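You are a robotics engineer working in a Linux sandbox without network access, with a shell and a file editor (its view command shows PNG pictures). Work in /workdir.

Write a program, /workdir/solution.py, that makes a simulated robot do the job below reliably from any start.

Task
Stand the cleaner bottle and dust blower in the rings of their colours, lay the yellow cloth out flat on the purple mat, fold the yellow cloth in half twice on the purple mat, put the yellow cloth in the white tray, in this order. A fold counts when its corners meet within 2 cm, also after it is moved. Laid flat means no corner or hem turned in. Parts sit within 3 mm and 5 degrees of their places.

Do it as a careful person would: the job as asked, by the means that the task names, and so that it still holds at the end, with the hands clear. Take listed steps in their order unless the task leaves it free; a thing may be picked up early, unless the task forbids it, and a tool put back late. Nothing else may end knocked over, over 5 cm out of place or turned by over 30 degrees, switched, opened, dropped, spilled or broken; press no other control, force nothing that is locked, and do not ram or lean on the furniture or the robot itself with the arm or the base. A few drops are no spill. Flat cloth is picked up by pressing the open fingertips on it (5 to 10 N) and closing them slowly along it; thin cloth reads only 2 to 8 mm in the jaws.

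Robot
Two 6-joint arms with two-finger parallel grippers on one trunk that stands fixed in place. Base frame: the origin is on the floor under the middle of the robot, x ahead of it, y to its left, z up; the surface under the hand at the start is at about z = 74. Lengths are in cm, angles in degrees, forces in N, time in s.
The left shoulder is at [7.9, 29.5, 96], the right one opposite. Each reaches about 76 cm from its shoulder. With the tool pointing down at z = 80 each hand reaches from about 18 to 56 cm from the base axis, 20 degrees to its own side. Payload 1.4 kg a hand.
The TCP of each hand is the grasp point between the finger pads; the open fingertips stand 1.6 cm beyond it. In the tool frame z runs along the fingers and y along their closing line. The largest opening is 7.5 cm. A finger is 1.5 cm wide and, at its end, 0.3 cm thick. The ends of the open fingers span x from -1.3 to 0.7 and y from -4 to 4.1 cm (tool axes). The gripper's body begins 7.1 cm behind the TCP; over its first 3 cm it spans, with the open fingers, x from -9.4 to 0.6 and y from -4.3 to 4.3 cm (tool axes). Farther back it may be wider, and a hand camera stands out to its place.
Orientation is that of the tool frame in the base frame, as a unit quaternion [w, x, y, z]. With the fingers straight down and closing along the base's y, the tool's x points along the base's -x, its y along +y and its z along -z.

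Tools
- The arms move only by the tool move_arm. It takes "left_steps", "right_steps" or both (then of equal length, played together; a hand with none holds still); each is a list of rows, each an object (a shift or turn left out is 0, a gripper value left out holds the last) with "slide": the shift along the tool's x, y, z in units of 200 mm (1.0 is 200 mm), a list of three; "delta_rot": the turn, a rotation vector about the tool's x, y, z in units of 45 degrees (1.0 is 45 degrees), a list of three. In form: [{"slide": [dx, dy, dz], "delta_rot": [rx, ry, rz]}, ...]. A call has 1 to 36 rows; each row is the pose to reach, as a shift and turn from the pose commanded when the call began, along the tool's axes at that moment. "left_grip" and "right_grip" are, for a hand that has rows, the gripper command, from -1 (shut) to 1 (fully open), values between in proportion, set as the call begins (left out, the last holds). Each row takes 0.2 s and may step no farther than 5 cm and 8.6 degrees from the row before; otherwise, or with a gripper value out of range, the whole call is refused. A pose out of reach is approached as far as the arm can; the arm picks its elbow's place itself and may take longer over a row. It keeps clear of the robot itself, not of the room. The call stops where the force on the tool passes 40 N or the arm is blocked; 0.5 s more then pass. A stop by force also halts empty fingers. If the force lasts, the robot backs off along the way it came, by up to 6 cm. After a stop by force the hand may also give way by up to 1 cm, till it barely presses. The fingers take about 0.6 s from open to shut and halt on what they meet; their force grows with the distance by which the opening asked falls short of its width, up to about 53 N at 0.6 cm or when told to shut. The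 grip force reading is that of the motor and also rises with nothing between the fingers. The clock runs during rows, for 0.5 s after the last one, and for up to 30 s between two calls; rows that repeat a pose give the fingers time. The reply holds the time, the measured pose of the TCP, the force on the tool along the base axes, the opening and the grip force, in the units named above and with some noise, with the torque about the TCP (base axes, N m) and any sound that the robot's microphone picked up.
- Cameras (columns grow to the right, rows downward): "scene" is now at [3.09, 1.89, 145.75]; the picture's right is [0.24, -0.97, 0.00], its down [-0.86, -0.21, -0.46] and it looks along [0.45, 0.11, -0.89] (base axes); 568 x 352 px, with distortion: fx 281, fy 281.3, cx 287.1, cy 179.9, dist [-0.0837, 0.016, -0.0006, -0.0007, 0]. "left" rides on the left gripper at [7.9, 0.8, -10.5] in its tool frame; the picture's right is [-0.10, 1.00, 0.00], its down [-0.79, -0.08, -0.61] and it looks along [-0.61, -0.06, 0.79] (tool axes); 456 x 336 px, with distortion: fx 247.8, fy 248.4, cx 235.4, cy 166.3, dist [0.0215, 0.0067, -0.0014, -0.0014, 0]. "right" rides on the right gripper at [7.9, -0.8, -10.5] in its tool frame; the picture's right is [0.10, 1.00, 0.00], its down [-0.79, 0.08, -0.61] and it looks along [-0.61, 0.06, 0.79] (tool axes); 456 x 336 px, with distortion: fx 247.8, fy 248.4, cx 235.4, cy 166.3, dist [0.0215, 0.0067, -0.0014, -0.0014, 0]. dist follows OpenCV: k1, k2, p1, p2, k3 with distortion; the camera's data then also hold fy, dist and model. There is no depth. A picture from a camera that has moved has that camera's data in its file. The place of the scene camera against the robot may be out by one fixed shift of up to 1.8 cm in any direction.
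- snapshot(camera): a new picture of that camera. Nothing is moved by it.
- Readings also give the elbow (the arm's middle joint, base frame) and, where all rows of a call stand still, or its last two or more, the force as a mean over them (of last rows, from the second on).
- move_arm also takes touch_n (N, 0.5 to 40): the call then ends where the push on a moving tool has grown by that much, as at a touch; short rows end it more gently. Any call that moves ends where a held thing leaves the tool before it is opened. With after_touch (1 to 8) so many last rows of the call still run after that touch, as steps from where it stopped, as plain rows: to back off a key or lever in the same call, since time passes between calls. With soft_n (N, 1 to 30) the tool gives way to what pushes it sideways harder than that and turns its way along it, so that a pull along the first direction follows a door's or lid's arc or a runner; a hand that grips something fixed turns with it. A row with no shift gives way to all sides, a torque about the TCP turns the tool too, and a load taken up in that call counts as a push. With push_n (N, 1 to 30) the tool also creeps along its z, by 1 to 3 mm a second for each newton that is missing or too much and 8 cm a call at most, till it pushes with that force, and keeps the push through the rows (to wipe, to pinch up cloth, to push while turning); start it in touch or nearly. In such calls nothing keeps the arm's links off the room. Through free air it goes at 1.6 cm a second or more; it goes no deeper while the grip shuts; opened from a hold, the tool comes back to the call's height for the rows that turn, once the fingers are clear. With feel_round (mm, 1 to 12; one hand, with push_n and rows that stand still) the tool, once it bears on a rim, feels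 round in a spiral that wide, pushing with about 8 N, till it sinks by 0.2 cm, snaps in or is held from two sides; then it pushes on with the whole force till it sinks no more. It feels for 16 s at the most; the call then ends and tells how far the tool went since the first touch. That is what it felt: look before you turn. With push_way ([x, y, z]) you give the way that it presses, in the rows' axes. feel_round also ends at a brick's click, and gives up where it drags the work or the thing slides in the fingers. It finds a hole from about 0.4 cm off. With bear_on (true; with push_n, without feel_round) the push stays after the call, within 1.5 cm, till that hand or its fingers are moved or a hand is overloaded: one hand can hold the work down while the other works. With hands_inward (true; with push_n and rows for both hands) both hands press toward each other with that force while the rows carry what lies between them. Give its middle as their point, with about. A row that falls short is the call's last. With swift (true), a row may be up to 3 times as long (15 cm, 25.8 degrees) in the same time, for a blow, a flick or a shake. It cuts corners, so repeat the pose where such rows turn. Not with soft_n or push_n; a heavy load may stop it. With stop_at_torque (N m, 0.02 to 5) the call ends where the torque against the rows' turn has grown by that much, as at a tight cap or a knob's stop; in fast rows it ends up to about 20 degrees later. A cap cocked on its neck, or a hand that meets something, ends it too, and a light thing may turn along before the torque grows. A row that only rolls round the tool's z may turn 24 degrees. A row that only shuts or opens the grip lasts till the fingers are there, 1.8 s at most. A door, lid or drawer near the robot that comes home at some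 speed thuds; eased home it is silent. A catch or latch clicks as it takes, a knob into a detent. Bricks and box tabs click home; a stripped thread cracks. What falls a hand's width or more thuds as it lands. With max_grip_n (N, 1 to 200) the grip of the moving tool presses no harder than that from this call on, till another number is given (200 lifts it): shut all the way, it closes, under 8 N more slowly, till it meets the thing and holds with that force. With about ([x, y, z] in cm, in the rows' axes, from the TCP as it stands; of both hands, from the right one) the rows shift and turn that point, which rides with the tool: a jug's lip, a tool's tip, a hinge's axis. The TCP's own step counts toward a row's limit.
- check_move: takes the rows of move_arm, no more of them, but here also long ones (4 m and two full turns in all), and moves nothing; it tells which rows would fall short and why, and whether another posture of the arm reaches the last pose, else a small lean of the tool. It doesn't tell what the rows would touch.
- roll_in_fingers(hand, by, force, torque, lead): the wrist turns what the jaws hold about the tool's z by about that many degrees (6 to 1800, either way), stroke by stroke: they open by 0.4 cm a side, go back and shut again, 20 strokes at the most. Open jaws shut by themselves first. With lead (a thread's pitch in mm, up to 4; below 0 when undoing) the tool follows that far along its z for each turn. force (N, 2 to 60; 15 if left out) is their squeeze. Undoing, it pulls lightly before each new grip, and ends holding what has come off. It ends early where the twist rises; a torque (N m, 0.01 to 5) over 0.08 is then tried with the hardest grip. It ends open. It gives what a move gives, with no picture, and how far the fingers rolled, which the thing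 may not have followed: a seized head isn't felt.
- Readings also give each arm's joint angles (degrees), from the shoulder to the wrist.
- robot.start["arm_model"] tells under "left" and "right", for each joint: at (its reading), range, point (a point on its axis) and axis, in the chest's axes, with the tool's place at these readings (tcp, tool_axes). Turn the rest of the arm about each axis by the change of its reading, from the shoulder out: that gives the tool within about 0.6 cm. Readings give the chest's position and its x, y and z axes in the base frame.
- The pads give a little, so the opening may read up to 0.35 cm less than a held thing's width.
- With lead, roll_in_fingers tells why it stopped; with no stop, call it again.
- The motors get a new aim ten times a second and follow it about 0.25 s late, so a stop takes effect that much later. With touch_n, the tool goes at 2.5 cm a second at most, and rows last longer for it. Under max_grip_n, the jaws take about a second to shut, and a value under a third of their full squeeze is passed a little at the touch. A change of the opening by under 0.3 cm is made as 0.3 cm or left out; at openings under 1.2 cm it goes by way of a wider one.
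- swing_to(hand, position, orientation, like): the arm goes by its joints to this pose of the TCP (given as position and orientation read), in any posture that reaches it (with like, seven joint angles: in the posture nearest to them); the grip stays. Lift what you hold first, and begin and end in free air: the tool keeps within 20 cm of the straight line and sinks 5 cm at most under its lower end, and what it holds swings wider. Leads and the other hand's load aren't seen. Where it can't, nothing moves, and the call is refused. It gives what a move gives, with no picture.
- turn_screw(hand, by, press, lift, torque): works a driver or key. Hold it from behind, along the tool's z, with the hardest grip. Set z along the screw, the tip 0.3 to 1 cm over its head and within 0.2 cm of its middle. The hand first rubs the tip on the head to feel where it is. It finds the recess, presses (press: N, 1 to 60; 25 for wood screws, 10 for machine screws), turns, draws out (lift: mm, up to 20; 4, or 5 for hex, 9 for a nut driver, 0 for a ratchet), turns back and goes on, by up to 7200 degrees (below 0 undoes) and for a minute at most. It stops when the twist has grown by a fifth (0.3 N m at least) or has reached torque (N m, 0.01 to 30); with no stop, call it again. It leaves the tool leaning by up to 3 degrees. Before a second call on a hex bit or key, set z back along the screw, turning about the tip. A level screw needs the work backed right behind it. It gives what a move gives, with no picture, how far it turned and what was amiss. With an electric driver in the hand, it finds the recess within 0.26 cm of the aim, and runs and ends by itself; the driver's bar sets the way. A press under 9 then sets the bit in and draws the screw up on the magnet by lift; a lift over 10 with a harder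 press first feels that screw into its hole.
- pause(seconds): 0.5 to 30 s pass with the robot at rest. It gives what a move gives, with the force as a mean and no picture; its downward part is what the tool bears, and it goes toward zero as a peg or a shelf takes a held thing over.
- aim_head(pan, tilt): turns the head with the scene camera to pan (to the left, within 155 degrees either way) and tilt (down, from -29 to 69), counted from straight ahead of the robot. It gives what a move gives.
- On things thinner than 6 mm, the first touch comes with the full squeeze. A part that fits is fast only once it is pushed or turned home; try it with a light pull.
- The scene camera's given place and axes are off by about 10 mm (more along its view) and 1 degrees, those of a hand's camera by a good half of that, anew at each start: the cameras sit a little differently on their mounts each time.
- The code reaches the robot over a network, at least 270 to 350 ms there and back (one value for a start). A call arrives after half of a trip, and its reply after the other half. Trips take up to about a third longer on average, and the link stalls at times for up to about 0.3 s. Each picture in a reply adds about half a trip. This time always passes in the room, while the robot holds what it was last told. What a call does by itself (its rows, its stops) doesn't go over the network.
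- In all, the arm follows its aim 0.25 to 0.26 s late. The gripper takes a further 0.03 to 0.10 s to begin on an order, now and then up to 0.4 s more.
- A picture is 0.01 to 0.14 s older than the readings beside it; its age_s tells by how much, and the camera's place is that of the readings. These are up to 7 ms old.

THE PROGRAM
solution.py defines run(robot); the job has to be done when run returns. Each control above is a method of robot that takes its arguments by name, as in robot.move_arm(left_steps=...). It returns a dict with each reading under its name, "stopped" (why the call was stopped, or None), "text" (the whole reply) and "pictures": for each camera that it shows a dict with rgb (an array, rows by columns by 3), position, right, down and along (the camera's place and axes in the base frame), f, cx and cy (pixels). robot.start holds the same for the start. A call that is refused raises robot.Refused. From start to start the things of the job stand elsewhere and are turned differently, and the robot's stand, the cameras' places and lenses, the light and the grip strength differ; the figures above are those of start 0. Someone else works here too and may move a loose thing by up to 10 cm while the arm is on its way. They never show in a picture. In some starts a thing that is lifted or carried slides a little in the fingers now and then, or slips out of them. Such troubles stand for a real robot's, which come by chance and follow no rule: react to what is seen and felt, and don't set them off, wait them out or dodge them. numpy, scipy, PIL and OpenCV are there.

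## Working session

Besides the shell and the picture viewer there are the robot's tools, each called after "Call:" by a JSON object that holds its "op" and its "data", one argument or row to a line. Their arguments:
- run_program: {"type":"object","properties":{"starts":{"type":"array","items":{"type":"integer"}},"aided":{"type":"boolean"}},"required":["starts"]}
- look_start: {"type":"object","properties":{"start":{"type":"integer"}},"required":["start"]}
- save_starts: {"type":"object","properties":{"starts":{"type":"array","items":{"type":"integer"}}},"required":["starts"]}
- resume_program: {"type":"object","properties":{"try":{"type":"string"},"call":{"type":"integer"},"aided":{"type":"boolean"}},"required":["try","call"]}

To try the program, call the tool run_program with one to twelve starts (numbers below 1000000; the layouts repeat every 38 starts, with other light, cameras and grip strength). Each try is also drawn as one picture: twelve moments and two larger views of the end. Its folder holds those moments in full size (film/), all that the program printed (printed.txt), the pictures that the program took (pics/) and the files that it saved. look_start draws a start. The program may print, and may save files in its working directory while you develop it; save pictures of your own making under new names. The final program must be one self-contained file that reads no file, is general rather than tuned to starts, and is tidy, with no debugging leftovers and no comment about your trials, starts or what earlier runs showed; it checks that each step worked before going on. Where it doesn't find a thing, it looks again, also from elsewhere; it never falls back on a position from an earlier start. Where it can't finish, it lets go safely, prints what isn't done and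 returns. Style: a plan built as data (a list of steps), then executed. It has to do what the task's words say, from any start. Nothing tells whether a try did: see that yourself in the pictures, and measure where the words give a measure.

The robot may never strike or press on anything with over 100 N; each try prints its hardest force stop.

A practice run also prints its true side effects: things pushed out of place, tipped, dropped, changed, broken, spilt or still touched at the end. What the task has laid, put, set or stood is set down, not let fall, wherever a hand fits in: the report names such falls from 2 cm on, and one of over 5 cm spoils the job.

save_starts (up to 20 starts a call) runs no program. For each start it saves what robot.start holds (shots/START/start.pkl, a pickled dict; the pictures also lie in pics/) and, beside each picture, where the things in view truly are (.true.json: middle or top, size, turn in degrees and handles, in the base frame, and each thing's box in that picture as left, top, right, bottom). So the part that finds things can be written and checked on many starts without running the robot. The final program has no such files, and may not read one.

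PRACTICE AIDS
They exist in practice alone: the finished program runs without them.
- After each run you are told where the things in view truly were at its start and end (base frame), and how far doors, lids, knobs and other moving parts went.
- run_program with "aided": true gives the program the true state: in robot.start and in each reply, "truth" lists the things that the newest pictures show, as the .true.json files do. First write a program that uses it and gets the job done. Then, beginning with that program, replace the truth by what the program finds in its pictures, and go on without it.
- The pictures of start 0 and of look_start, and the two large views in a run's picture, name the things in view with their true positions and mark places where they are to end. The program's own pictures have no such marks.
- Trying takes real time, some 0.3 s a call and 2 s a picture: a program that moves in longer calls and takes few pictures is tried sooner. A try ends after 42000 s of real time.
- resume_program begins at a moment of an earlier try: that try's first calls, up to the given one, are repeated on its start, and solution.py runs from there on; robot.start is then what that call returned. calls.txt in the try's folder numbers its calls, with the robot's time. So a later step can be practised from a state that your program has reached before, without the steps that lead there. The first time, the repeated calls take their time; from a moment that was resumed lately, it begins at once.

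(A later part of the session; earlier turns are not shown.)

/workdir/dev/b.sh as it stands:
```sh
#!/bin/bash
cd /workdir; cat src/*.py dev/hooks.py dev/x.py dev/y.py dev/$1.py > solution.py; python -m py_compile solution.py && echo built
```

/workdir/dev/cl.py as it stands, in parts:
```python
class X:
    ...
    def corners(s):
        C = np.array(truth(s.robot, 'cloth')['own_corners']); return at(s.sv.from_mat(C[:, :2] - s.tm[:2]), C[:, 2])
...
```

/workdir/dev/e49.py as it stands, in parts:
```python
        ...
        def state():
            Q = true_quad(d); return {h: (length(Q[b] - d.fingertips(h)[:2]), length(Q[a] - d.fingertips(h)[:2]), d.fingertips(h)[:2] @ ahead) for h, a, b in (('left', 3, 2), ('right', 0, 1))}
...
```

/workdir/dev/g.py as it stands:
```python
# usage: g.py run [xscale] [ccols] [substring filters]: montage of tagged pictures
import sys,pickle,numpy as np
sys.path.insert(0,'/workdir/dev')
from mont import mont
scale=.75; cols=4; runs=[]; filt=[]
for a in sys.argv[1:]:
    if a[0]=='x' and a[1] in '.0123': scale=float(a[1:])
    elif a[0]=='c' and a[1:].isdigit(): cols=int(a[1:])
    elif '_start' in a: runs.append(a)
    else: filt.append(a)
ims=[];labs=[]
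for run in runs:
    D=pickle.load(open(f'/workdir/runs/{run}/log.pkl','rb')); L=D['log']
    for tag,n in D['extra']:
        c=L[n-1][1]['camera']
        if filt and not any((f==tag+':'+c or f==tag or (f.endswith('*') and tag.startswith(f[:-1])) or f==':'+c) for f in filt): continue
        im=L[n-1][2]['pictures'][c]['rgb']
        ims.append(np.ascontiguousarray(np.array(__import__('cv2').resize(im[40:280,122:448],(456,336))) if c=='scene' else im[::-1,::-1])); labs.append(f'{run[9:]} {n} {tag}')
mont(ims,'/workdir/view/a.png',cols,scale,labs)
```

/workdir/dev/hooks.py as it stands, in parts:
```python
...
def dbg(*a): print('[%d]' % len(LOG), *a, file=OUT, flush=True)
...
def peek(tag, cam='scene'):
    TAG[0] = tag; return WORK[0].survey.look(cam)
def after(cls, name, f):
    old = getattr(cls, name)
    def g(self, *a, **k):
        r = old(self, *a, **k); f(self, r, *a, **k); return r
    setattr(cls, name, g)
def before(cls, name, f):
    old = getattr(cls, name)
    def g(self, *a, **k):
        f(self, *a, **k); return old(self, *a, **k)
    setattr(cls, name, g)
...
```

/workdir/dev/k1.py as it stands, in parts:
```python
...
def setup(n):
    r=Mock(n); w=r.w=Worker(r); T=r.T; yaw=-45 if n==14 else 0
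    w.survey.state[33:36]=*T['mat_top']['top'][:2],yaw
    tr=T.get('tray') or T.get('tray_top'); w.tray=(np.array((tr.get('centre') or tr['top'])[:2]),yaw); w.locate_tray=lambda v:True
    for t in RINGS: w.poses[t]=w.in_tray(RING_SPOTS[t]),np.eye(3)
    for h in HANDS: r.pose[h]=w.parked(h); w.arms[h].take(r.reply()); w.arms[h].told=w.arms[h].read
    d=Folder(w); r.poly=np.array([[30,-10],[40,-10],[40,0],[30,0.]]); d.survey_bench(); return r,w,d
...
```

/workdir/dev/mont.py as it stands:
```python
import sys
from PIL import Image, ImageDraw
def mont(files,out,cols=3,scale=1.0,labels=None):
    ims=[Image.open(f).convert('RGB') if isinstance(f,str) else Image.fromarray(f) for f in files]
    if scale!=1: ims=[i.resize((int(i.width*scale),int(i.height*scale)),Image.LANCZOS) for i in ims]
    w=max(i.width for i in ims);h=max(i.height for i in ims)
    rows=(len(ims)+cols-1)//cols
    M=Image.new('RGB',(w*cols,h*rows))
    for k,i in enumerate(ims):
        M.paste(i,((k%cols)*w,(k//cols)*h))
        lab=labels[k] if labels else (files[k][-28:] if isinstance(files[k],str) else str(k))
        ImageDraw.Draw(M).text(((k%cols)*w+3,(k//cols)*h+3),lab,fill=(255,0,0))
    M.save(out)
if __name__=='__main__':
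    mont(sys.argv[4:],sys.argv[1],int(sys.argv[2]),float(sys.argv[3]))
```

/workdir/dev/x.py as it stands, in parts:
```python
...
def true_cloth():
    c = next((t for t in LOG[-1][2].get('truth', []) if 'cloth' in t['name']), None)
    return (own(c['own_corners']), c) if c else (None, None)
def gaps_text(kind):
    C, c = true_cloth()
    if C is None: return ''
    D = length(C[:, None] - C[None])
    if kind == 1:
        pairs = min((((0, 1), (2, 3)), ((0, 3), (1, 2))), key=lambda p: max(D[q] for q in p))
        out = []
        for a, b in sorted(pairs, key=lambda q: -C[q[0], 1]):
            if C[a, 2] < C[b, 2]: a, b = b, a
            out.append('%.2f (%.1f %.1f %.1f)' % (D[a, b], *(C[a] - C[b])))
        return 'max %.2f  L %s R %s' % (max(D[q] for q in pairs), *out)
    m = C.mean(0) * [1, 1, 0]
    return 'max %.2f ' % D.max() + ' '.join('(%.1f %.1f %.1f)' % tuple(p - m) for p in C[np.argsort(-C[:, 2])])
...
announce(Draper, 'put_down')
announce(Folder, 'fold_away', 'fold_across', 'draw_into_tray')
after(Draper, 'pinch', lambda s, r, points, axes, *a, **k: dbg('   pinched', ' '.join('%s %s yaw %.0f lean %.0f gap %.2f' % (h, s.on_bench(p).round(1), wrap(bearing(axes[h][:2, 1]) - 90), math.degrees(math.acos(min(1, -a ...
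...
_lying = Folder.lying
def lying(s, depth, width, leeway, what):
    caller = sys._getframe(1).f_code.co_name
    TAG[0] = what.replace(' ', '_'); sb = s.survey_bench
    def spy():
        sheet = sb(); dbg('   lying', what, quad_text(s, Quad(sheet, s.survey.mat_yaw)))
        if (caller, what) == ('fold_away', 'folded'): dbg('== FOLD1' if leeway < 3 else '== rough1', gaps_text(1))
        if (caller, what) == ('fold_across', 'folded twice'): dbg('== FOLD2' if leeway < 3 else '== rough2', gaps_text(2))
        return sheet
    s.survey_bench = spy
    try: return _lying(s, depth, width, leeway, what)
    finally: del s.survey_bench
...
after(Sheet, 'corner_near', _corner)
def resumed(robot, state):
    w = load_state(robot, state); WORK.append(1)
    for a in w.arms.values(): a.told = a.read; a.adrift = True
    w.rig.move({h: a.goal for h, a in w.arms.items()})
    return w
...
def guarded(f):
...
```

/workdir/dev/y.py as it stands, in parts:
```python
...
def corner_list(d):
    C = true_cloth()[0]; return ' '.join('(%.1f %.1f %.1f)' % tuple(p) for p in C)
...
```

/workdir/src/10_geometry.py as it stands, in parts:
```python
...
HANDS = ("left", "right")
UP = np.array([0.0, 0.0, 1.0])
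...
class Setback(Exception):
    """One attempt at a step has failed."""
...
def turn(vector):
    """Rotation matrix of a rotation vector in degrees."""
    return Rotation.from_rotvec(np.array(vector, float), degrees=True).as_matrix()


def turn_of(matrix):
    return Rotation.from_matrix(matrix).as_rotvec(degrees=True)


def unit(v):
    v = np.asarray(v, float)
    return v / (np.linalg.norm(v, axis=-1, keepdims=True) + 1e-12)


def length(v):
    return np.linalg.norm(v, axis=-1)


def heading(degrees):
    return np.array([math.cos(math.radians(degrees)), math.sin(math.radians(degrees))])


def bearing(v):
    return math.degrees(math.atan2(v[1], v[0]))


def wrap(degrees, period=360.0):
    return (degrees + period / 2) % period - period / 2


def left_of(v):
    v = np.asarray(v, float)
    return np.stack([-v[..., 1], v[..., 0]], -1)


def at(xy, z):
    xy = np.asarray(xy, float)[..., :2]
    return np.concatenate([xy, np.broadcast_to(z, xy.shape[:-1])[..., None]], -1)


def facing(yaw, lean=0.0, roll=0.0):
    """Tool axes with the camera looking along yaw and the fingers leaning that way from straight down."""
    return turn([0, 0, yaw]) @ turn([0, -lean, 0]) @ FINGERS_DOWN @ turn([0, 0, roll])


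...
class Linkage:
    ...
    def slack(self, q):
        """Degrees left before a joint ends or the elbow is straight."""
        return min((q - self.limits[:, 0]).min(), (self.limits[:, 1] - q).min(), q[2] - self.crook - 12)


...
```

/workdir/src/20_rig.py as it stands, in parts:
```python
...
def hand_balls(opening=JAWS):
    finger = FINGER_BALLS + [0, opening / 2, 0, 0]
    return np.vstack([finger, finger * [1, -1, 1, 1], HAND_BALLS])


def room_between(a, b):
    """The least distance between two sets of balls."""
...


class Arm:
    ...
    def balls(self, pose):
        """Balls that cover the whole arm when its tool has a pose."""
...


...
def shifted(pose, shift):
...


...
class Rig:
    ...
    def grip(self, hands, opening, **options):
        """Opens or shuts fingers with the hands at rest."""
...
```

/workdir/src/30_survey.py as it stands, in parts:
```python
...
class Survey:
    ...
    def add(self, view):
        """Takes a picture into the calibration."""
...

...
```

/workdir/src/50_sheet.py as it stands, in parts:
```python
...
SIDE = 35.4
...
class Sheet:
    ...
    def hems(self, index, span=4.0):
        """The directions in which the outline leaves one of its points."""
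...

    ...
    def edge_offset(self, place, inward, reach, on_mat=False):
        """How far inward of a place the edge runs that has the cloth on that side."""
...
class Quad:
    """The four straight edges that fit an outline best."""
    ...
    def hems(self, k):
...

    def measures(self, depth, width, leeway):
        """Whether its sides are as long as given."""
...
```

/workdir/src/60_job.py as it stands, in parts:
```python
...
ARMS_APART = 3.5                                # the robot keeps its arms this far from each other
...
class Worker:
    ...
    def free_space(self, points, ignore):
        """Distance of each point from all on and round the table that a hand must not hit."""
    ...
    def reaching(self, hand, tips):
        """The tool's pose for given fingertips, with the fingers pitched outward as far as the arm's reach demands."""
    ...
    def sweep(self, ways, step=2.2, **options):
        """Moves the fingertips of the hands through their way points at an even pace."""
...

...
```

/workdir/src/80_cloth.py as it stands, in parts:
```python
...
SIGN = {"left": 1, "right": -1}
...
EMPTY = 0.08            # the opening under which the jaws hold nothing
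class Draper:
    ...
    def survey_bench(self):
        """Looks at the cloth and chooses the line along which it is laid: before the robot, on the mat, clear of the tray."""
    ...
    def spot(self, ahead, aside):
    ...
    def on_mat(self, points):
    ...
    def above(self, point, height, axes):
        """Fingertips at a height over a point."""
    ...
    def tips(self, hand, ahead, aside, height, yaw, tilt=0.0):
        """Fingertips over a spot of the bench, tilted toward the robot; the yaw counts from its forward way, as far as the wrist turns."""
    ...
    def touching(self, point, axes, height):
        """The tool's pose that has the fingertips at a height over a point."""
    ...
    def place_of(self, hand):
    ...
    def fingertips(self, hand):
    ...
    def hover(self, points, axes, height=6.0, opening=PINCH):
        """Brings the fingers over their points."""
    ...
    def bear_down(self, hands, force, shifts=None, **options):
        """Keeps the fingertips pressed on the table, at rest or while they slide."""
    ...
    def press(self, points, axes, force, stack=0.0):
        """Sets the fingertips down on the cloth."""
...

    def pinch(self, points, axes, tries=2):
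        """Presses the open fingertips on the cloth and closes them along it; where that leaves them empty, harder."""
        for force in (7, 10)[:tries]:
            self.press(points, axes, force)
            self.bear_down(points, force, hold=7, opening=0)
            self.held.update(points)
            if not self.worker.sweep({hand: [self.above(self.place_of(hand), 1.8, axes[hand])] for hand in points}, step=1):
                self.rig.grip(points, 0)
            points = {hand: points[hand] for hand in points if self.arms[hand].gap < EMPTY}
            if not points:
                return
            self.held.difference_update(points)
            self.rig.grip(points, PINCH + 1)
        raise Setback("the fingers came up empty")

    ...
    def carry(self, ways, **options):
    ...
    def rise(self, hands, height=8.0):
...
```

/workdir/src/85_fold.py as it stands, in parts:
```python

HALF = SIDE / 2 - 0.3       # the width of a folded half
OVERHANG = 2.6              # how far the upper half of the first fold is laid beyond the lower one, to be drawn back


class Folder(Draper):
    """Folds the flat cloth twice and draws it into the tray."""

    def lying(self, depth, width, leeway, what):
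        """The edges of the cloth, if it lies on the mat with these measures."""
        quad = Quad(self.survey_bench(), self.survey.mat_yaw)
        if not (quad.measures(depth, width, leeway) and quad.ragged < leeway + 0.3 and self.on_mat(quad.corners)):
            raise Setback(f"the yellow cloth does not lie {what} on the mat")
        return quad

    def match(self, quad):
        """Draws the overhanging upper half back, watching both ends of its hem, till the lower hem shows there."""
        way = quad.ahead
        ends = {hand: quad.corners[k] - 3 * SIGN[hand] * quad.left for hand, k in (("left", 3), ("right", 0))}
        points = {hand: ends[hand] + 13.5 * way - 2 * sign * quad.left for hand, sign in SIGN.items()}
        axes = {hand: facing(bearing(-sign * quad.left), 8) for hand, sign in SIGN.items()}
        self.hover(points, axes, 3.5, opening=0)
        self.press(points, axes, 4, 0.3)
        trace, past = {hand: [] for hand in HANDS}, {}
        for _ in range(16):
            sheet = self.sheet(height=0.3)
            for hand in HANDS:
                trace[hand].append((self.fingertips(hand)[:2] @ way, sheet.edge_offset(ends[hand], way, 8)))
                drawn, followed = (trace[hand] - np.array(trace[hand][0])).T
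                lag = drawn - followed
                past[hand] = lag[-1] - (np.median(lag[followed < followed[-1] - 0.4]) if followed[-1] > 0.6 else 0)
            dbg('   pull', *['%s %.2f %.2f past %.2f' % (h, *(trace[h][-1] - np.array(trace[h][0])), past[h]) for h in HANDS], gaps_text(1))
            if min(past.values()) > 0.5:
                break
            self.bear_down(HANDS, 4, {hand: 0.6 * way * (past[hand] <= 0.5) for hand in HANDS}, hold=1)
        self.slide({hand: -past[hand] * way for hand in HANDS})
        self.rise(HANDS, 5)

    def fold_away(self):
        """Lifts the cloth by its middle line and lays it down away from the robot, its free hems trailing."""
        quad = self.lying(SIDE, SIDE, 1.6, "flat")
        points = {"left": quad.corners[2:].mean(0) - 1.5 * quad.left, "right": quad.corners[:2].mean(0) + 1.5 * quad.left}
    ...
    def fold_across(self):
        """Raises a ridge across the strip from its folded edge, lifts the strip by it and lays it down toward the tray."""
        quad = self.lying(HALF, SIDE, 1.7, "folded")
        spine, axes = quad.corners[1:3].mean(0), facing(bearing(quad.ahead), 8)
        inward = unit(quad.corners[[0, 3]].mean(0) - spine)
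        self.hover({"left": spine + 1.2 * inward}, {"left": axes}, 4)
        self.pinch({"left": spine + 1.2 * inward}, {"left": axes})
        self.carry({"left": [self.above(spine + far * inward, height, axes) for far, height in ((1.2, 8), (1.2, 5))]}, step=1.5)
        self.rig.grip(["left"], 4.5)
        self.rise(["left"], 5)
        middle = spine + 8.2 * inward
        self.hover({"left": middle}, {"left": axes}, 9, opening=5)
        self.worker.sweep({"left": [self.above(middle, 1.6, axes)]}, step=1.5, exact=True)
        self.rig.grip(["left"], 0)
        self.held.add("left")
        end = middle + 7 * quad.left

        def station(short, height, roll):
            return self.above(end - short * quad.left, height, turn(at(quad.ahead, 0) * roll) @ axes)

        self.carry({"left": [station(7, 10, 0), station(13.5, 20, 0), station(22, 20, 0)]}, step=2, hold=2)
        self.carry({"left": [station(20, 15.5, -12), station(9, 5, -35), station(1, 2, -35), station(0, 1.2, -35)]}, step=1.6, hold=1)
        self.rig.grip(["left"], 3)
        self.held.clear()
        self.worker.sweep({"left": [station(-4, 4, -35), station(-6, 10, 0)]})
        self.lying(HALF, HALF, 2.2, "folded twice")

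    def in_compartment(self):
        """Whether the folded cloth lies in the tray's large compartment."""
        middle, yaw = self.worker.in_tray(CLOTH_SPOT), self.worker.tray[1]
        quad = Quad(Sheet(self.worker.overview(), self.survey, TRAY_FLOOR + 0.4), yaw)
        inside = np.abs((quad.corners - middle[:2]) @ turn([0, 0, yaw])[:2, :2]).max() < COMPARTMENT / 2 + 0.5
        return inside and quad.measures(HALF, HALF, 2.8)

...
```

```bash
cd /workdir && cat > dev/k6.py <<'EOF'
import sys
exec(open('/workdir/dev/k1.py').read().split("if __name__")[0])
r,w,d=setup(0); w.tray=None; w.poses={}; w.survey.state[33:35]=54.6,0
def ax(yaw,lean,way=None,roll=0): return (turn(at(left_of(way),0)*roll) if roll else np.eye(3))@facing(yaw,lean)   # roll>0: wrist ahead along way
def check(h,q):
    bl=hand_balls(4.5); pts=q[0]+bl[:,:3]@q[1].T
    return min(w.arms[h].slack(q)/4,(w.free_space(pts,None)-bl[:,3]).min(),(pts[:,2]-74-bl[:,3]+2.5*(bl[:,2]>-3)).min())
def room(P): return room_between(*(w.arms[h].balls(P[h]) for h in HANDS))-ARMS_APART
def trail(q,way): return math.degrees(math.asin(-q[1][:2,2]@way))
print('strip: beta of mouth->spine, centre')
for beta in (45,60,-45,-60,135,120,-135,-120):
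  for C in ((40,-4),(40,4),(45,-4),(45,4)):
    n=heading(beta); t=left_of(n); C=np.array(C,float); sp=C+8.85*n; sg=1 if t[1]>0 else -1
    ends={'left':sp+sg*15*t,'right':sp-sg*15*t}; P={}; txt=''
    for h in HANDS:
        o=[]
        for way in (1,-1):
            a=facing(bearing(way*t),0); Q=[w.reaching(h,d.above(ends[h]-k*n,z,a)) for k,z in ((23,21),(0,1.5))]
            o.append((min(check(h,q) for q in Q),way,Q,max(length(turn_of(a.T@q[1])) for q in Q)))
        m,way,Q,pitch=max(o,key=lambda e:min(e[0],1.5)-.03*e[3]); P[h]=Q; txt+=' %s m%4.1f trail%3.0f p%2.0f'%(h[0],m,trail(Q[1],n),pitch)
    txt+=' room %4.1f'%min(room({h:P[h][k] for h in HANDS}) for k in (0,1))
    O,S=('right','left') if n[1]>0 else ('left','right')
    o=[(check(O,q),way,lean,q) for way,lean in ((0,20),(0,30),(180,-22)) for q in [d.touching(C-8.2*n,facing(beta+way,lean),0)]]
    s=[(check(S,q),way,lean,q) for way in (0,180) for lean in (-20,-8,8,20,30) for q in [d.touching(C+8.3*n,facing(beta+way,lean),0)]]
    m,a,b=max(((min(a[0],b[0],room({O:a[3],S:b[3]})),a,b) for a in o for b in s),key=lambda e:e[0])
    print('%4d (%d,%2d)'%(beta,*C),txt,'| F2 m %.1f O %s S %s'%(m,a[1:3],b[1:3]),flush=True)
EOF
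python dev/k6.py
```

```text
strip: beta of mouth->spine, centre
  45 (40,-4)  l m 2.0 trail  0 p 0 r m 2.0 trail -9 p10 room  6.3 | F2 m 2.5 O (0, 20) S (0, -20)
  45 (40, 4)  l m 3.6 trail  0 p 0 r m 2.2 trail-12 p12 room  5.8 | F2 m 2.5 O (0, 20) S (0, -20)
  45 (45,-4)  l m 2.0 trail  0 p 2 r m 1.8 trail-19 p21 room  5.0 | F2 m 0.9 O (0, 30) S (180, 8)
  45 (45, 4)  l m 3.2 trail  0 p 0 r m 1.8 trail-21 p22 room  5.5 | F2 m 1.2 O (0, 30) S (0, -8)
  60 (40,-4)  l m 1.8 trail  0 p 4 r m 2.0 trail-14 p17 room  3.4 | F2 m 2.5 O (0, 20) S (0, -20)
  60 (40, 4)  l m 2.8 trail  0 p 0 r m 2.0 trail-23 p26 room  4.4 | F2 m 2.5 O (0, 20) S (0, -20)
  60 (45,-4)  l m 2.1 trail  0 p 7 r m 1.9 trail-23 p28 room  3.6 | F2 m 2.5 O (0, 20) S (0, -20)
  60 (45, 4)  l m 2.1 trail  0 p 0 r m 2.1 trail-31 p36 room  3.7 | F2 m 2.5 O (0, 20) S (0, -20)
 -45 (40,-4)  l m 2.2 trail-12 p12 r m 3.6 trail  0 p 0 room  5.8 | F2 m 2.5 O (0, 20) S (0, -20)
 -45 (40, 4)  l m 2.0 trail -9 p10 r m 2.0 trail  0 p 0 room  6.3 | F2 m 2.5 O (0, 20) S (0, -20)
 -45 (45,-4)  l m 1.8 trail-21 p22 r m 3.2 trail  0 p 0 room  5.5 | F2 m 1.2 O (0, 30) S (0, -8)
 -45 (45, 4)  l m 1.8 trail-19 p21 r m 2.0 trail  0 p 2 room  5.0 | F2 m 0.9 O (0, 30) S (180, 8)
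 -60 (40,-4)  l m 2.0 trail-23 p26 r m 2.8 trail  0 p 0 room  4.4 | F2 m 2.5 O (0, 20) S (0, -20)
 -60 (40, 4)  l m 2.1 trail-14 p17 r m 1.8 trail  0 p 4 room  3.4 | F2 m 2.5 O (0, 20) S (0, -20)
 -60 (45,-4)  l m 2.1 trail-31 p36 r m 2.1 trail  0 p 0 room  3.7 | F2 m 2.5 O (0, 20) S (0, -20)
 -60 (45, 4)  l m 1.9 trail-23 p28 r m 2.1 trail  0 p 7 room  3.6 | F2 m 2.5 O (0, 20) S (0, -20)
 135 (40,-4)  l m 3.0 trail  0 p35 r m-2.3 trail  0 p 0 room  6.2 | F2 m 2.5 O (180, -22) S (180, 20)
 135 (40, 4)  l m 1.9 trail  0 p32 r m-2.3 trail  0 p 0 room  4.8 | F2 m 2.4 O (0, 20) S (180, 30)
 135 (45,-4)  l m 2.4 trail  0 p44 r m 2.0 trail  0 p 2 room  5.9 | F2 m 0.9 O (0, 20) S (180, 30)
 135 (45, 4)  l m 2.2 trail  0 p42 r m 1.8 trail  0 p 4 room  4.9 | F2 m -5.5 O (0, 20) S (180, -8)
 120 (40,-4)  l m 2.1 trail  0 p46 r m-2.3 trail  0 p 0 room  4.2 | F2 m 2.5 O (180, -22) S (180, 20)
 120 (40, 4)  l m 2.5 trail  0 p38 r m-2.3 trail  0 p 0 room  3.5 | F2 m 2.5 O (180, -22) S (180, 20)
 120 (45,-4)  l m 1.8 trail  2 p56 r m 0.8 trail  0 p 0 room  4.5 | F2 m 2.5 O (180, -22) S (180, 20)
 120 (45, 4)  l m 2.9 trail  0 p48 r m 0.8 trail  0 p 0 room  3.5 | F2 m 2.5 O (180, -22) S (180, 20)
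-135 (40,-4)  l m-2.3 trail  0 p 0 r m 1.9 trail  0 p32 room  4.8 | F2 m 2.4 O (0, 20) S (180, 30)
-135 (40, 4)  l m-2.3 trail  0 p 0 r m 3.0 trail  0 p35 room  6.2 | F2 m 2.5 O (180, -22) S (180, 20)
-135 (45,-4)  l m 1.8 trail  0 p 4 r m 2.2 trail  0 p42 room  4.9 | F2 m -5.5 O (0, 20) S (180, -8)
-135 (45, 4)  l m 2.0 trail  0 p 2 r m 2.4 trail  0 p44 room  5.9 | F2 m 0.9 O (0, 20) S (180, 30)
-120 (40,-4)  l m-2.3 trail  0 p 0 r m 2.5 trail  0 p38 room  3.5 | F2 m 2.5 O (180, -22) S (180, 20)
-120 (40, 4)  l m-2.3 trail  0 p 0 r m 2.0 trail  0 p46 room  4.2 | F2 m 2.5 O (180, -22) S (180, 20)
-120 (45,-4)  l m 0.8 trail  0 p 0 r m 2.9 trail  0 p48 room  3.4 | F2 m 2.5 O (180, -22) S (180, 20)
-120 (45, 4)  l m 0.8 trail  0 p 0 r m 1.8 trail  3 p56 room  4.5 | F2 m 2.5 O (180, -22) S (180, 20)
```

```bash
cd /workdir && cat > dev/k7.py <<'EOF'
exec(open('/workdir/dev/k6.py').read().split("print('strip")[0])
for gamma in (25,35,45,60):
  for e in ((32,4),(32,10),(37,4),(37,10)):
    n=heading(gamma); t=left_of(n); e=np.array(e,float); row=[]
    for sway,sl in ((0,-20),(0,-8),(180,8),(180,20)):
      best=None
      for ol in (20,30):
        res=[]
        for k,z,roll in ((20,20,10),(9,5,40),(0,1.3,40)):
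            P={'right':w.reaching('right',d.above(e-k*t-8.3*n,z,ax(gamma,ol,t,roll))),'left':w.reaching('left',d.above(e-k*t+8.3*n,z,ax(gamma+sway,sl,t,roll)))}
            res.append((min(check(h,P[h]) for h in HANDS),room(P),trail(P['left'],t),math.degrees(math.asin(P['left'][1][:2,2]@n))))
        res=np.array(res); cand=(min(res[:,0].min(),res[:,1].min()),ol,res)
        if best is None or cand[0]>best[0]: best=cand
      res=best[2]; row.append('S%d/%d O%d m%4.1f r%4.1f hang %2.0f/%3.0f'%(sway,sl,best[1],res[:,0].min(),res[:,1].min(),res[0,2],res[0,3]))
    print(gamma,e,' | '.join(row),flush=True)
EOF
python dev/k7.py
```

```text
25 [32.  4.] S0/-20 O20 m-8.1 r 0.0 hang 36/-10 | S0/-8 O20 m-8.1 r-2.9 hang 31/ -0 | S180/8 O20 m-8.1 r-2.7 hang 23/ -3 | S180/20 O20 m-8.1 r-1.6 hang 87/ -1
25 [32. 10.] S0/-20 O20 m-8.1 r-3.6 hang 30/-10 | S0/-8 O20 m-8.1 r-2.9 hang 24/ -1 | S180/8 O20 m-8.1 r-6.1 hang 22/ -2 | S180/20 O20 m-8.1 r-5.3 hang 86/  3
25 [37.  4.] S0/-20 O20 m-3.6 r 0.2 hang 46/ -5 | S0/-8 O20 m-3.6 r-2.7 hang 39/  4 | S180/8 O20 m-3.6 r-2.9 hang 29/  0 | S180/20 O20 m-5.1 r-1.5 hang 85/  2
25 [37. 10.] S0/-20 O20 m-3.6 r-2.5 hang 39/ -5 | S0/-8 O20 m-3.6 r-3.5 hang 33/  4 | S180/8 O30 m-4.4 r-2.8 hang 22/ -2 | S180/20 O20 m-6.6 r-4.9 hang 83/  6
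35 [32.  4.] S0/-20 O20 m-7.7 r 0.7 hang 33/-14 | S0/-8 O20 m-7.7 r-2.3 hang 29/ -3 | S180/8 O20 m-7.7 r-1.5 hang 22/ -5 | S180/20 O20 m-7.7 r-0.8 hang 25/-16
35 [32. 10.] S0/-20 O20 m-7.7 r-0.2 hang 27/-14 | S0/-8 O20 m-7.7 r-2.2 hang 23/ -4 | S180/8 O20 m-7.7 r-2.6 hang 16/ -6 | S180/20 O20 m-7.7 r-1.6 hang 86/ -3
35 [37.  4.] S0/-20 O20 m-2.7 r 0.8 hang 43/-10 | S0/-8 O20 m-2.7 r-2.4 hang 37/ -0 | S180/8 O20 m-2.7 r-2.1 hang 30/ -2 | S180/20 O20 m-2.7 r-0.9 hang 60/ -7
35 [37. 10.] S0/-20 O20 m-2.7 r-0.1 hang 38/ -9 | S0/-8 O20 m-2.7 r-3.0 hang 32/  0 | S180/8 O20 m-2.7 r-2.1 hang 23/ -3 | S180/20 O20 m-4.2 r-0.8 hang 86/  0
45 [32.  4.] S0/-20 O30 m-6.3 r 3.0 hang 29/-17 | S0/-8 O30 m-6.3 r 0.0 hang 26/ -6 | S180/8 O30 m-6.3 r 0.9 hang 22/ -6 | S180/20 O30 m-6.3 r 2.9 hang 22/-18
45 [32. 10.] S0/-20 O30 m-6.3 r 2.8 hang 24/-16 | S0/-8 O30 m-6.3 r 0.0 hang 21/ -6 | S180/8 O30 m-6.3 r 0.8 hang 15/ -7 | S180/20 O30 m-6.3 r 1.4 hang 18/-18
45 [37.  4.] S0/-20 O20 m-1.3 r 1.3 hang 39/-14 | S0/-8 O20 m-1.3 r-1.9 hang 35/ -3 | S180/8 O20 m-1.3 r-1.1 hang 29/ -4 | S180/20 O20 m-1.3 r-0.2 hang 31/-16
45 [37. 10.] S0/-20 O20 m-1.3 r 0.6 hang 34/-13 | S0/-8 O20 m-1.3 r-2.4 hang 30/ -3 | S180/8 O20 m-1.3 r-1.7 hang 23/ -4 | S180/20 O20 m-1.4 r-0.9 hang 26/-15
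60 [32.  4.] S0/-20 O20 m-3.0 r 2.2 hang 20/-20 | S0/-8 O20 m-3.0 r-0.8 hang 19/ -8 | S180/8 O20 m-3.0 r-1.1 hang 18/ -8 | S180/20 O20 m-3.0 r 0.9 hang 17/-20
60 [32. 10.] S0/-20 O20 m-3.0 r 2.1 hang 16/-19 | S0/-8 O20 m-3.0 r-0.7 hang 15/ -8 | S180/8 O20 m-3.0 r-1.1 hang 13/ -8 | S180/20 O20 m-3.0 r 0.9 hang 13/-20
60 [37.  4.] S0/-20 O20 m-0.4 r 2.0 hang 30/-20 | S0/-8 O20 m-0.4 r-1.2 hang 29/ -8 | S180/8 O20 m-0.4 r-1.1 hang 27/ -8 | S180/20 O20 m-0.4 r 0.9 hang 25/-20
60 [37. 10.] S0/-20 O20 m-0.4 r 1.5 hang 27/-18 | S0/-8 O20 m-0.4 r-1.5 hang 25/ -6 | S180/8 O20 m-0.4 r-1.1 hang 22/ -7 | S180/20 O20 m-0.4 r 0.9 hang 22/-19
```

```bash
cd /workdir && mkdir -p old/v4 && cp src/*.py old/v4/ && python - <<'EOF'
import re
s=open('src/80_cloth.py').read()
s=s.replace('''    def pinch(self, points, axes, tries=2):
        """Presses the open fingertips on the cloth and closes them along it; where that leaves them empty, harder."""
        for force in (7, 10)[:tries]:''','''    def pinch(self, points, axes, forces=(7, 10)):
        """Presses the open fingertips on the cloth and closes them along it; where that leaves them empty, harder."""
        for force in forces:''')
open('src/80_cloth.py','w').write(s)
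s=open('src/85_fold.py').read()
tail=s[s.index('    def in_compartment'):].replace('tries=1','(7,)').replace('self.lying(HALF, HALF, 2.2, "folded twice")','self.lying(SECOND_WAY, HALF, HALF, 2.2, "folded twice")')
head='''

HALF = SIDE / 2 - 0.3       # the width of a folded half
OVERHANG = 2.6              # how far the upper half of the first fold is laid beyond the lower one, to be drawn back
FIRST_WAY = 45              # the first fold is laid askew, so that both arms get at the line of the second
SECOND_WAY = 145            # the way in which the second fold is laid
GATHER = 4.5                # the opening from which a fold's line is pinched up
FIRM = 10                   # the push that keeps both fingertips from slipping on the cloth


class Folder(Draper):
    """Folds the flat cloth twice and draws it into the tray."""

    def lying(self, way, depth, width, leeway, what):
        """The edges of the cloth, if it lies on the mat with these measures along a way and across it."""
        quad = Quad(self.survey_bench(), self.survey.mat_yaw + way)
        if not (quad.measures(depth, width, leeway) and quad.ragged < leeway + 0.3 and self.on_mat(quad.corners)):
            raise Setback(f"the yellow cloth does not lie {what} on the mat")
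        return quad

    @staticmethod
    def stations(grip, middle, ahead, end, way, tilt):
        """Fingertips on the way that lifts a fold's line, turns it and lays it down at an end, the hems trailing."""
        (point, axes), rows = grip, []
        point = point + 0.1 * unit(point - middle)
        hung = end - 24 * way
        for place, height, turned, tilted in ((middle, 10, 0, 0), ((2 * middle + hung) / 3, 18, 0.3, 0), (hung, 21.5, 1, 0),
                                              (end - 22 * way, 17, 1, 0.3), (end - 9 * way, 5, 1, 1), (end - way, 2, 1, 1),
                                              (end, 1.5, 1, 1)):
            spin = turn(UP * turned * wrap(bearing(way) - bearing(ahead)))
            rows.append((place + spin[:2, :2] @ (point - middle), height, turn(at(left_of(way), 0) * tilt * tilted) @ spin @ axes))
        return rows

    def fold(self, ahead, end, way, tilt):
        """Lifts the cloth by the line that both hands hold; the half that lay ahead of it comes to lie underneath."""
        middle = np.mean([self.place_of(hand) for hand in HANDS], 0)
        ways = {hand: [self.above(*row) for row in self.stations((self.place_of(hand), self.worker.tips(hand)[1]), middle, ahead, end, way, tilt)]
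                for hand in HANDS}
        self.carry({hand: rows[:3] for hand, rows in ways.items()}, step=2, hold=2)
        self.carry({hand: rows[3:] for hand, rows in ways.items()}, step=1.6, hold=1)
        self.rig.grip(HANDS, 3)
        self.worker.sweep({hand: [shifted(rows[-1], at(way * tilt / 10, 2))] for hand, rows in ways.items()}, step=1.5)
        self.rise(HANDS)

    def match(self, quad):
        """Draws the overhanging upper half back, watching both ends of its hem, till the lower hem stands out a little."""
        way = quad.ahead
        ends = {hand: quad.corners[k] - 3 * SIGN[hand] * quad.left for hand, k in (("left", 3), ("right", 0))}
        points = {hand: ends[hand] + 13.5 * way - 2 * sign * quad.left for hand, sign in SIGN.items()}
        axes = {hand: self.worker.reaching(hand, self.above(points[hand] + 4 * way, 0, facing(bearing(-quad.left), 8)))[1] for hand in HANDS}
        self.hover(points, axes, 3.5, opening=0)
        self.press(points, axes, 4, 0.3)
        trace, past = {hand: [] for hand in HANDS}, {}
        for _ in range(22):
            sheet = self.sheet(height=0.3)
            for hand in HANDS:
                trace[hand].append((self.fingertips(hand)[:2] @ way, sheet.edge_offset(ends[hand], way, 8)))
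                drawn, followed = (trace[hand] - np.array(trace[hand][0])).T
                lag = drawn - followed
                past[hand] = lag[-1] - (np.median(lag[followed < followed[-1] - 0.4]) if followed[-1] > 0.6 else 0)
            dbg('   pull', *['%s %.2f %.2f past %.2f' % (h, *(trace[h][-1] - np.array(trace[h][0])), past[h]) for h in HANDS], gaps_text(1, way))
            if min(past.values()) > 0.55:
                break
            self.bear_down(HANDS, 4, {hand: 0.4 * way * (past[hand] <= 0.55) for hand in HANDS}, hold=1)
        self.rise(HANDS, 5)

    def fold_once(self):
        """Lifts the cloth by its middle line, lays it down folded and matches its hems."""
        quad = self.lying(0, SIDE, SIDE, 1.6, "flat")
        points = {"left": quad.corners[2:].mean(0) - 1.5 * quad.left, "right": quad.corners[:2].mean(0) + 1.5 * quad.left}
        points = {hand: point + OVERHANG / 2 * quad.ahead for hand, point in points.items()}
        way = heading(self.survey.mat_yaw + FIRST_WAY)
        end = self.spot(max(41, self.near + 20), 0) + (HALF / 2 - 1.5) * way

        def merit(hand, axes):
            rows = self.stations((points[hand], axes), quad.middle, quad.ahead, end, way, 0)
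            return min(self.arms[hand].slack(self.touching(point, axes, height)) for point, height, axes in rows[:1]) + \\
                -length(turn_of(rows[-1][2].T @ self.worker.reaching(hand, self.above(*rows[-1]))[1]))

        axes = {hand: facing(bearing(-sign * quad.left), 8) for hand, sign in SIGN.items()}
        self.hover(points, axes, 4, GATHER)
        self.pinch(points, axes, (FIRM, FIRM))
        self.fold(quad.ahead, end, way, 0)
        self.match(self.lying(FIRST_WAY, HALF + OVERHANG / 2, SIDE, 3.5, "folded"))
        self.lying(FIRST_WAY, HALF, SIDE, 1.7, "folded")

    def edge_near(self, hand, place, inward, axes):
        """The point of an edge that a hand finds near a place when it hovers there."""
        self.hover({hand: place}, {hand: axes}, 4, GATHER)
        sheet = self.sheet(hand, 0.15)
        return place + inward * np.mean([sheet.edge_offset(place + aside * left_of(inward), inward, 2.5) for aside in (-4, 4)])

    def pinch_layers(self, hand, place, inward, axes, depths):
        """Pinches both layers of the strip with the fingertips' lowest corners just inside of its edge."""
        edge = self.edge_near(hand, place, inward, axes)
        corner = 0.7 * np.sign(-axes[2, 0]) * axes[:2, 0]
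        for depth in depths:
            self.press({hand: edge + depth * inward - corner}, {hand: axes}, FIRM, 0.3)
            self.bear_down([hand], FIRM, hold=7, opening=0)
            if self.arms[hand].gap >= EMPTY:
                return self.held.add(hand)
            self.worker.sweep({hand: [self.above(self.place_of(hand) - inward, 2, axes)]})
            self.rig.grip([hand], GATHER)
        raise Setback("the fingers came up empty")

    def fold_twice(self):
        """Pinches the strip across its middle, at the lower hem that stands out and at the fold, and lays it down by that line."""
        quad = self.lying(FIRST_WAY, HALF, SIDE, 1.7, "folded")
        yaw = bearing(quad.ahead)
        self.pinch_layers("right", quad.corners[[0, 3]].mean(0), quad.ahead, facing(yaw, 25), (0.3, 0.6))
        self.pinch_layers("left", quad.corners[1:3].mean(0), -quad.ahead, facing(yaw, -20), (0.6, 1.2))
        self.fold(quad.left, self.spot(41, 4), heading(self.survey.mat_yaw + SECOND_WAY), 30)
        self.lying(SECOND_WAY, HALF, HALF, 2.2, "folded twice")

'''
head=re.sub(r"        def merit.*?\n\n","",head,flags=re.S)
open('src/85_fold.py','w').write(head+tail)
s=open('src/90_plan.py').read().replace('fold_away','fold_once').replace('fold_across','fold_twice'); open('src/90_plan.py','w').write(s)
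s=open('dev/x.py').read().replace('fold_away','fold_once').replace('fold_across','fold_twice')
s=s.replace("def gaps_text(kind):\n    C, c = true_cloth()\n    if C is None: return ''\n","def gaps_text(kind, way=None):\n    C, c = true_cloth()\n    if C is None: return ''\n    C = C @ turn([0, 0, bearing(way) if way is not None else WORK[0].survey.mat_yaw + (FIRST_WAY if kind == 1 else SECOND_WAY - 90)])\n")
s=s.replace("def lying(s, depth, width, leeway, what):","def lying(s, way, depth, width, leeway, what):").replace("Quad(sheet, s.survey.mat_yaw)))\n        if (caller","Quad(sheet, s.survey.mat_yaw + way)))\n        if (caller").replace("_lying(s, depth,","_lying(s, way, depth,")
s=s.replace("def resumed(","""PEEKS = [True]
def ends_text(s, hand, along):
    C = true_cloth()[0]
    if C is None: return ''
    D = length(C[:, :2] - s.fingertips(hand)[:2]); side = (C[:, :2] - s.fingertips(hand)[:2]) @ along
    return '%s gap %.2f +%s -%s' % (hand, s.arms[hand].gap, D[side > 0].round(1), D[side < 0].round(1))
def _fold(s, ahead, end, way, tilt):
    if PEEKS: peek('pinched'); dbg('   held', *[ends_text(s, h, ahead) for h in HANDS])
before(Folder, 'fold', _fold)
def resumed(""")
open('dev/x.py','w').write(s)
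EOF
cat > dev/e51.py <<'EOF'


def _carry(s, r, ways, **k):
    peek('carry'); dbg('   carried', corner_list(s), [s.arms[h].gap for h in HANDS])
    if k.get('hold') == 1:
        for h in HANDS: peek('laid', h)
after(Folder, 'carry', _carry)
def _press(s, r, points, axes, force, stack=0):
    if len(points) == 1:
        for h in points: peek('down', h); dbg('   down', h, (s.fingertips(h)[:2] - points[h]).round(2), 'h %.2f' % s.height(h))
after(Folder, 'press', _press)
after(Folder, 'pinch_layers', lambda s, r, h, *a: (peek('shut', h), peek('shut'), dbg('   shut', s.arms[h].gap, gaps_text(1))))
def go(robot):
    w = resumed(robot, '018_start0/stood'); d = Folder(w)
    d.fold_once(); d.fold_twice()
run = guarded(go)
EOF
dev/b.sh e51; sed -n 1,80p dev/mock.py
```

```text
built
# kinematic stand-in for the robot with a painted cloth: finds crashes and tight spots in the cloth steps
exec(open('/workdir/dev/lib.py').read())
class Mock:
    class Refused(Exception): pass
    def __init__(s,n):
        s.start,s.T=start(n); s.pose={h:Arm(h,s.start).read for h in HANDS}; s.gap={h:7.5 for h in HANDS}; s.t=0; s.poly=None
        s.mount={}
        for h in HANDS:
            v=View(s.start['pictures'][h]); s.mount[h]=((v.position-s.pose[h][0])@s.pose[h][1], s.pose[h][1].T@v.axes)
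    def reply(s):
        r={'stopped':None,'t':s.t}
        for h in HANDS:
            x,y,z,w=Rotation.from_matrix(s.pose[h][1]).as_quat(); r.update({h+'_position':s.pose[h][0],h+'_orientation':[w,x,y,z],h+'_finger_gap':s.gap[h],h+'_ft_force':[0,0,0]})
        return r
    def move_arm(s,**k):
        w=s.w; rows={}
        for h in HANDS:
            if h+'_steps' in k:
                p,a=w.arms[h].told; rows[h]=[(p+a@np.array(r.get('slide',[0,0,0]))*20,a@turn(np.array(r.get('delta_rot',[0,0,0]))*45)) for r in k[h+'_steps']]
                if h+'_grip' in k: s.gap[h]=max(.25,(k[h+'_grip']+1)*3.75)
        n=len(next(iter(rows.values()))); s.t+=n*.2+.9
        import sys; f=sys._getframe(1); names=[]
        while f: names.append(f.f_code.co_name); f=f.f_back
        name='<'.join(x for x in names if x not in('call','move','sweep','carry','<module>','travel','run_all'))
        worst={}
        for i in range(n):
            for h in rows: s.pose[h]=rows[h][i]
            room=room_between(*[w.arms[h].balls(s.pose[h]) for h in HANDS]); worst['room']=min(worst.get('room',(99,)),(room-4,i))
            for h in rows:
                b=hand_balls(s.gap[h]); pts=s.pose[h][0]+b[:,:3]@s.pose[h][1].T
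                worst[h+' free']=min(worst.get(h+' free',(99,)),((w.free_space(pts,None)-b[:,3]).min()-1,i))
                worst[h+' table']=min(worst.get(h+' table',(99,)),((pts[:,2]-74-b[:,3])[b[:,2]<-3].min(),i))
                worst[h+' slack']=min(worst.get(h+' slack',(99,)),(w.arms[h].slack(s.pose[h])/4-.5,i))
        bad={k:'%.1f@%d/%d'%(v[0],v[1],n) for k,v in worst.items() if v[0]<0}
        if bad: print('    ',name,bad)
        if 'push_n' in k:
            for h in rows: p,a=s.pose[h]; s.pose[h]=at(p,74-TIP*a[2,2]),a
        return s.reply()
    def aim_head(s,**k): return s.reply()
    def snapshot(s,camera):
        pic=dict(s.start['pictures'][camera])
        if camera in HANDS:
            p,a=s.pose[camera]; pos,ax=p+a@s.mount[camera][0],a@s.mount[camera][1]
        else: pos=np.array(pic['position']); ax=turn([0,0,bearing(s.w.survey.from_mat([0,3]))])@turn([0,60,0])@np.array([[0,0,1],[-1,0,0],[0,-1,0.]])
        pic.update(position=pos,right=ax[:,0],down=ax[:,1],along=ax[:,2]); v=View(pic)
        im=np.zeros(pic['rgb'].shape,np.uint8); im[:]=(100,60,170)
        P=s.poly() if callable(s.poly) else s.poly
        P=np.vstack([np.linspace(a,b,30) for a,b in zip(P,np.roll(P,-1,0))]); P=at(P,74.2); P=P[(P-pos)@ax[:,2]>3]
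        cv2.fillPoly(im,[np.round(v.project(P)*8).astype(np.int32)],(200,160,20),cv2.LINE_AA,3); pic['rgb']=im
        return dict(s.reply(),pictures={camera:pic})
def run_all(n):
    r=Mock(n); w=r.w=Worker(r); T=r.T; yaw=-45 if n==14 else 0
    w.survey.state[33:36]=*T['mat_top']['top'][:2],yaw
    tr=T.get('tray') or T.get('tray_top'); w.tray=(np.array((tr.get('centre') or tr['top'])[:2]),yaw); w.locate_tray=lambda v:True
    for t in RINGS: w.poses[t]=w.in_tray(RING_SPOTS[t]),np.eye(3)
    print('start',n,'mat',w.survey.mat_middle,'tray',w.survey.to_mat(w.tray[0]))
    for h in HANDS: r.pose[h]=w.parked(h); w.arms[h].take(r.reply()); w.arms[h].told=w.arms[h].read
    d=Spreader(w); f=Folder(w); r.poly=np.array([[30,-10],[40,-10],[40,0],[30,0.]]); d.survey_bench()
    box=lambda x0,x1,y0,y1: np.array([d.spot(*p) for p in ((x0,y0),(x1,y0),(x1,y1),(x0,y1))])
    def step(name,fn):
        try: t=r.t; fn(); print('  ',name,'ok %.0fs'%(r.t-t))
        except Setback as e: print('  ',name,'SETBACK',e); d.put_down(); f.put_down()
    def hook(obj,name,poly):
        old=getattr(obj,name)
        def g(*a,**k): x=old(*a,**k); r.poly=poly; return x
        setattr(obj,name,g)
    r.poly=np.array([w.survey.from_mat(p) for p in ((-20,-42),(-3,-40),(0,-28),(-18,-26))])
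    hook(d,'trail',np.array([d.spot(*p) for p in ((39,-38),(49,-10),(40,6),(31,-10))]))
    step('open_out',lambda:d.open_out(d.survey_bench(),0))
    for rot in (0,-25):
        r.poly=(box(33,66,-17.5,17.5)-d.spot(48,0))@turn([0,0,rot])[:2,:2].T+d.spot(48,0)
        step('clean %d'%rot,lambda:d.lay_by_clean_hem(d.survey_bench()) or print('   no clean hem'))
    step('tips',lambda:d.lay_by_tips(d.survey_bench()) or print('   no tips'))
    r.poly=box(27.5,62.9,-17.7,17.7); print('   flat',d.is_flat(d.survey_bench()))
    hook(f,'pinch_hem',box(32,52,-17.7,17.7)); hook(f,'pat',box(34.6,52,-17.7,17.7)); step('fold1',f.fold_away); del f.pat
    hook(f,'pinch_left_edge',box(34.6,52,-11,10)); hook(f,'pat',box(34.6,52,-11,6.4)); step('fold2',f.fold_across); del f.pinch_left_edge
    hook(f,'pinch_left_edge',np.array([w.in_tray(np.array(CLOTH_SPOT)+p)[:2] for p in ((-8.7,-8.7),(8.7,-8.7),(8.7,8.7),(-8.7,8.7))])); step('tray',f.draw_into_tray)
    step('fetch',lambda:d.open_out(d.survey_bench(),0))
    w.park()
for n in sys.argv[1:]: run_all(int(n))
```

Call:
{"op": "resume_program", "data": {
  "try": "025_start0",
  "call": 169,
  "aided": true
}}

```text
start 0: the program ran to its end; ended at 402 s after 23 calls; force stops 0; side effects: none; picture: runs/083_start0/film.png
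truly, at the start (base frame, cm): blue screen cleaner bottle middle [42.9, 16.1, 81.2], turned -69.0 degrees; red dust blower middle [60.9, 7.5, 80.4], turned 2.0 degrees; yellow cloth middle [43.9, -23.8, 75.8], its own corners [[37.6, -19.3, 74.1], [36.0, -30.8, 74.1], [51.3, -24.1, 74.1], [43.5, -15.6, 74.5]], 25% lying open; purple mat top [54.6, 8.6, 74.0], turned -90.0 degrees; white tray top [36.8, 46.9, 74.4], turned -90.0 degrees; white tray middle [40.6, 46.9, 75.8], turned -90.0 degrees
truly, at the end (base frame, cm): blue screen cleaner bottle middle [53.0, 51.9, 81.6], turned -22.0 degrees; red dust blower middle [53.1, 42.1, 80.8], turned 39.0 degrees; yellow cloth middle [41.7, 4.3, 74.3], its own corners [[22.9, 11.9, 74.1], [24.3, 10.7, 74.1], [50.9, -13.2, 74.5], [46.2, -15.0, 74.4]], 53% lying open; purple mat top [54.6, 8.6, 74.0], turned -90.0 degrees; white tray top [36.8, 46.9, 74.4], turned -90.0 degrees; white tray middle [40.6, 46.9, 75.8], turned -90.0 degrees
```

```bash
cd /workdir && grep -v "^\[[0-9]*\]   <" runs/083_start0/dbg.txt | cut -c1-200; python dev/g.py 083_start0 x.8 c5 pinched carry folded down shut laid folded_twice trouble
```

```text
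[1] -- fold_once () t=354
[3]    lying flat sides [35.8 35.3 35.4 36. ] ragged 0.5 blunt 0.4 mid [42.3  0.2] yaw 1
[10]    pinched left [43.4 16.5] yaw -90 lean 8 gap 0.22 right [ 43.8 -16.1] yaw 90 lean 8 gap 0.22
[11]    held left gap 0.22 +[15.  37.6] -[16.9 38.2] right gap 0.22 +[36.9 14.7] -[38.4 17.8]
[11]    margin right -0.4 at [ 40.57 -19.53  95.5 ]
[12]    REACH right hand row 27 (row 27: joint 6 at its end (1 is at the shoulder); short by 0.4 cm and 2.0 degrees)
[13]    carried (15.1 5.2 5.5) (18.3 5.8 5.5) (43.4 -19.1 7.4) (40.7 -19.1 3.8) [0.22, 0.22]
[13]    margin right -0.2 at [ 41.28 -18.83  93.25]
[15]    carried (21.8 12.1 0.1) (23.2 10.7 0.1) (49.6 -13.4 0.5) (44.9 -15.2 0.5) [0.22, 0.22]
[22]    lying folded sides [20.2 35.4 17.7 36.9] ragged 1.2 blunt 1.7 mid [40.4 -0. ] yaw 44
[22] == rough1 max 5.03  L 1.84 (-0.1 1.8 0.0) R 5.03 (4.6 -2.1 0.1)
[22]   !! SETBACK the yellow cloth does not lie folded on the mat lying<lying<fold_once<g
[22] TROUBLE the yellow cloth does not lie folded on the mat
[23] == END t=401
```

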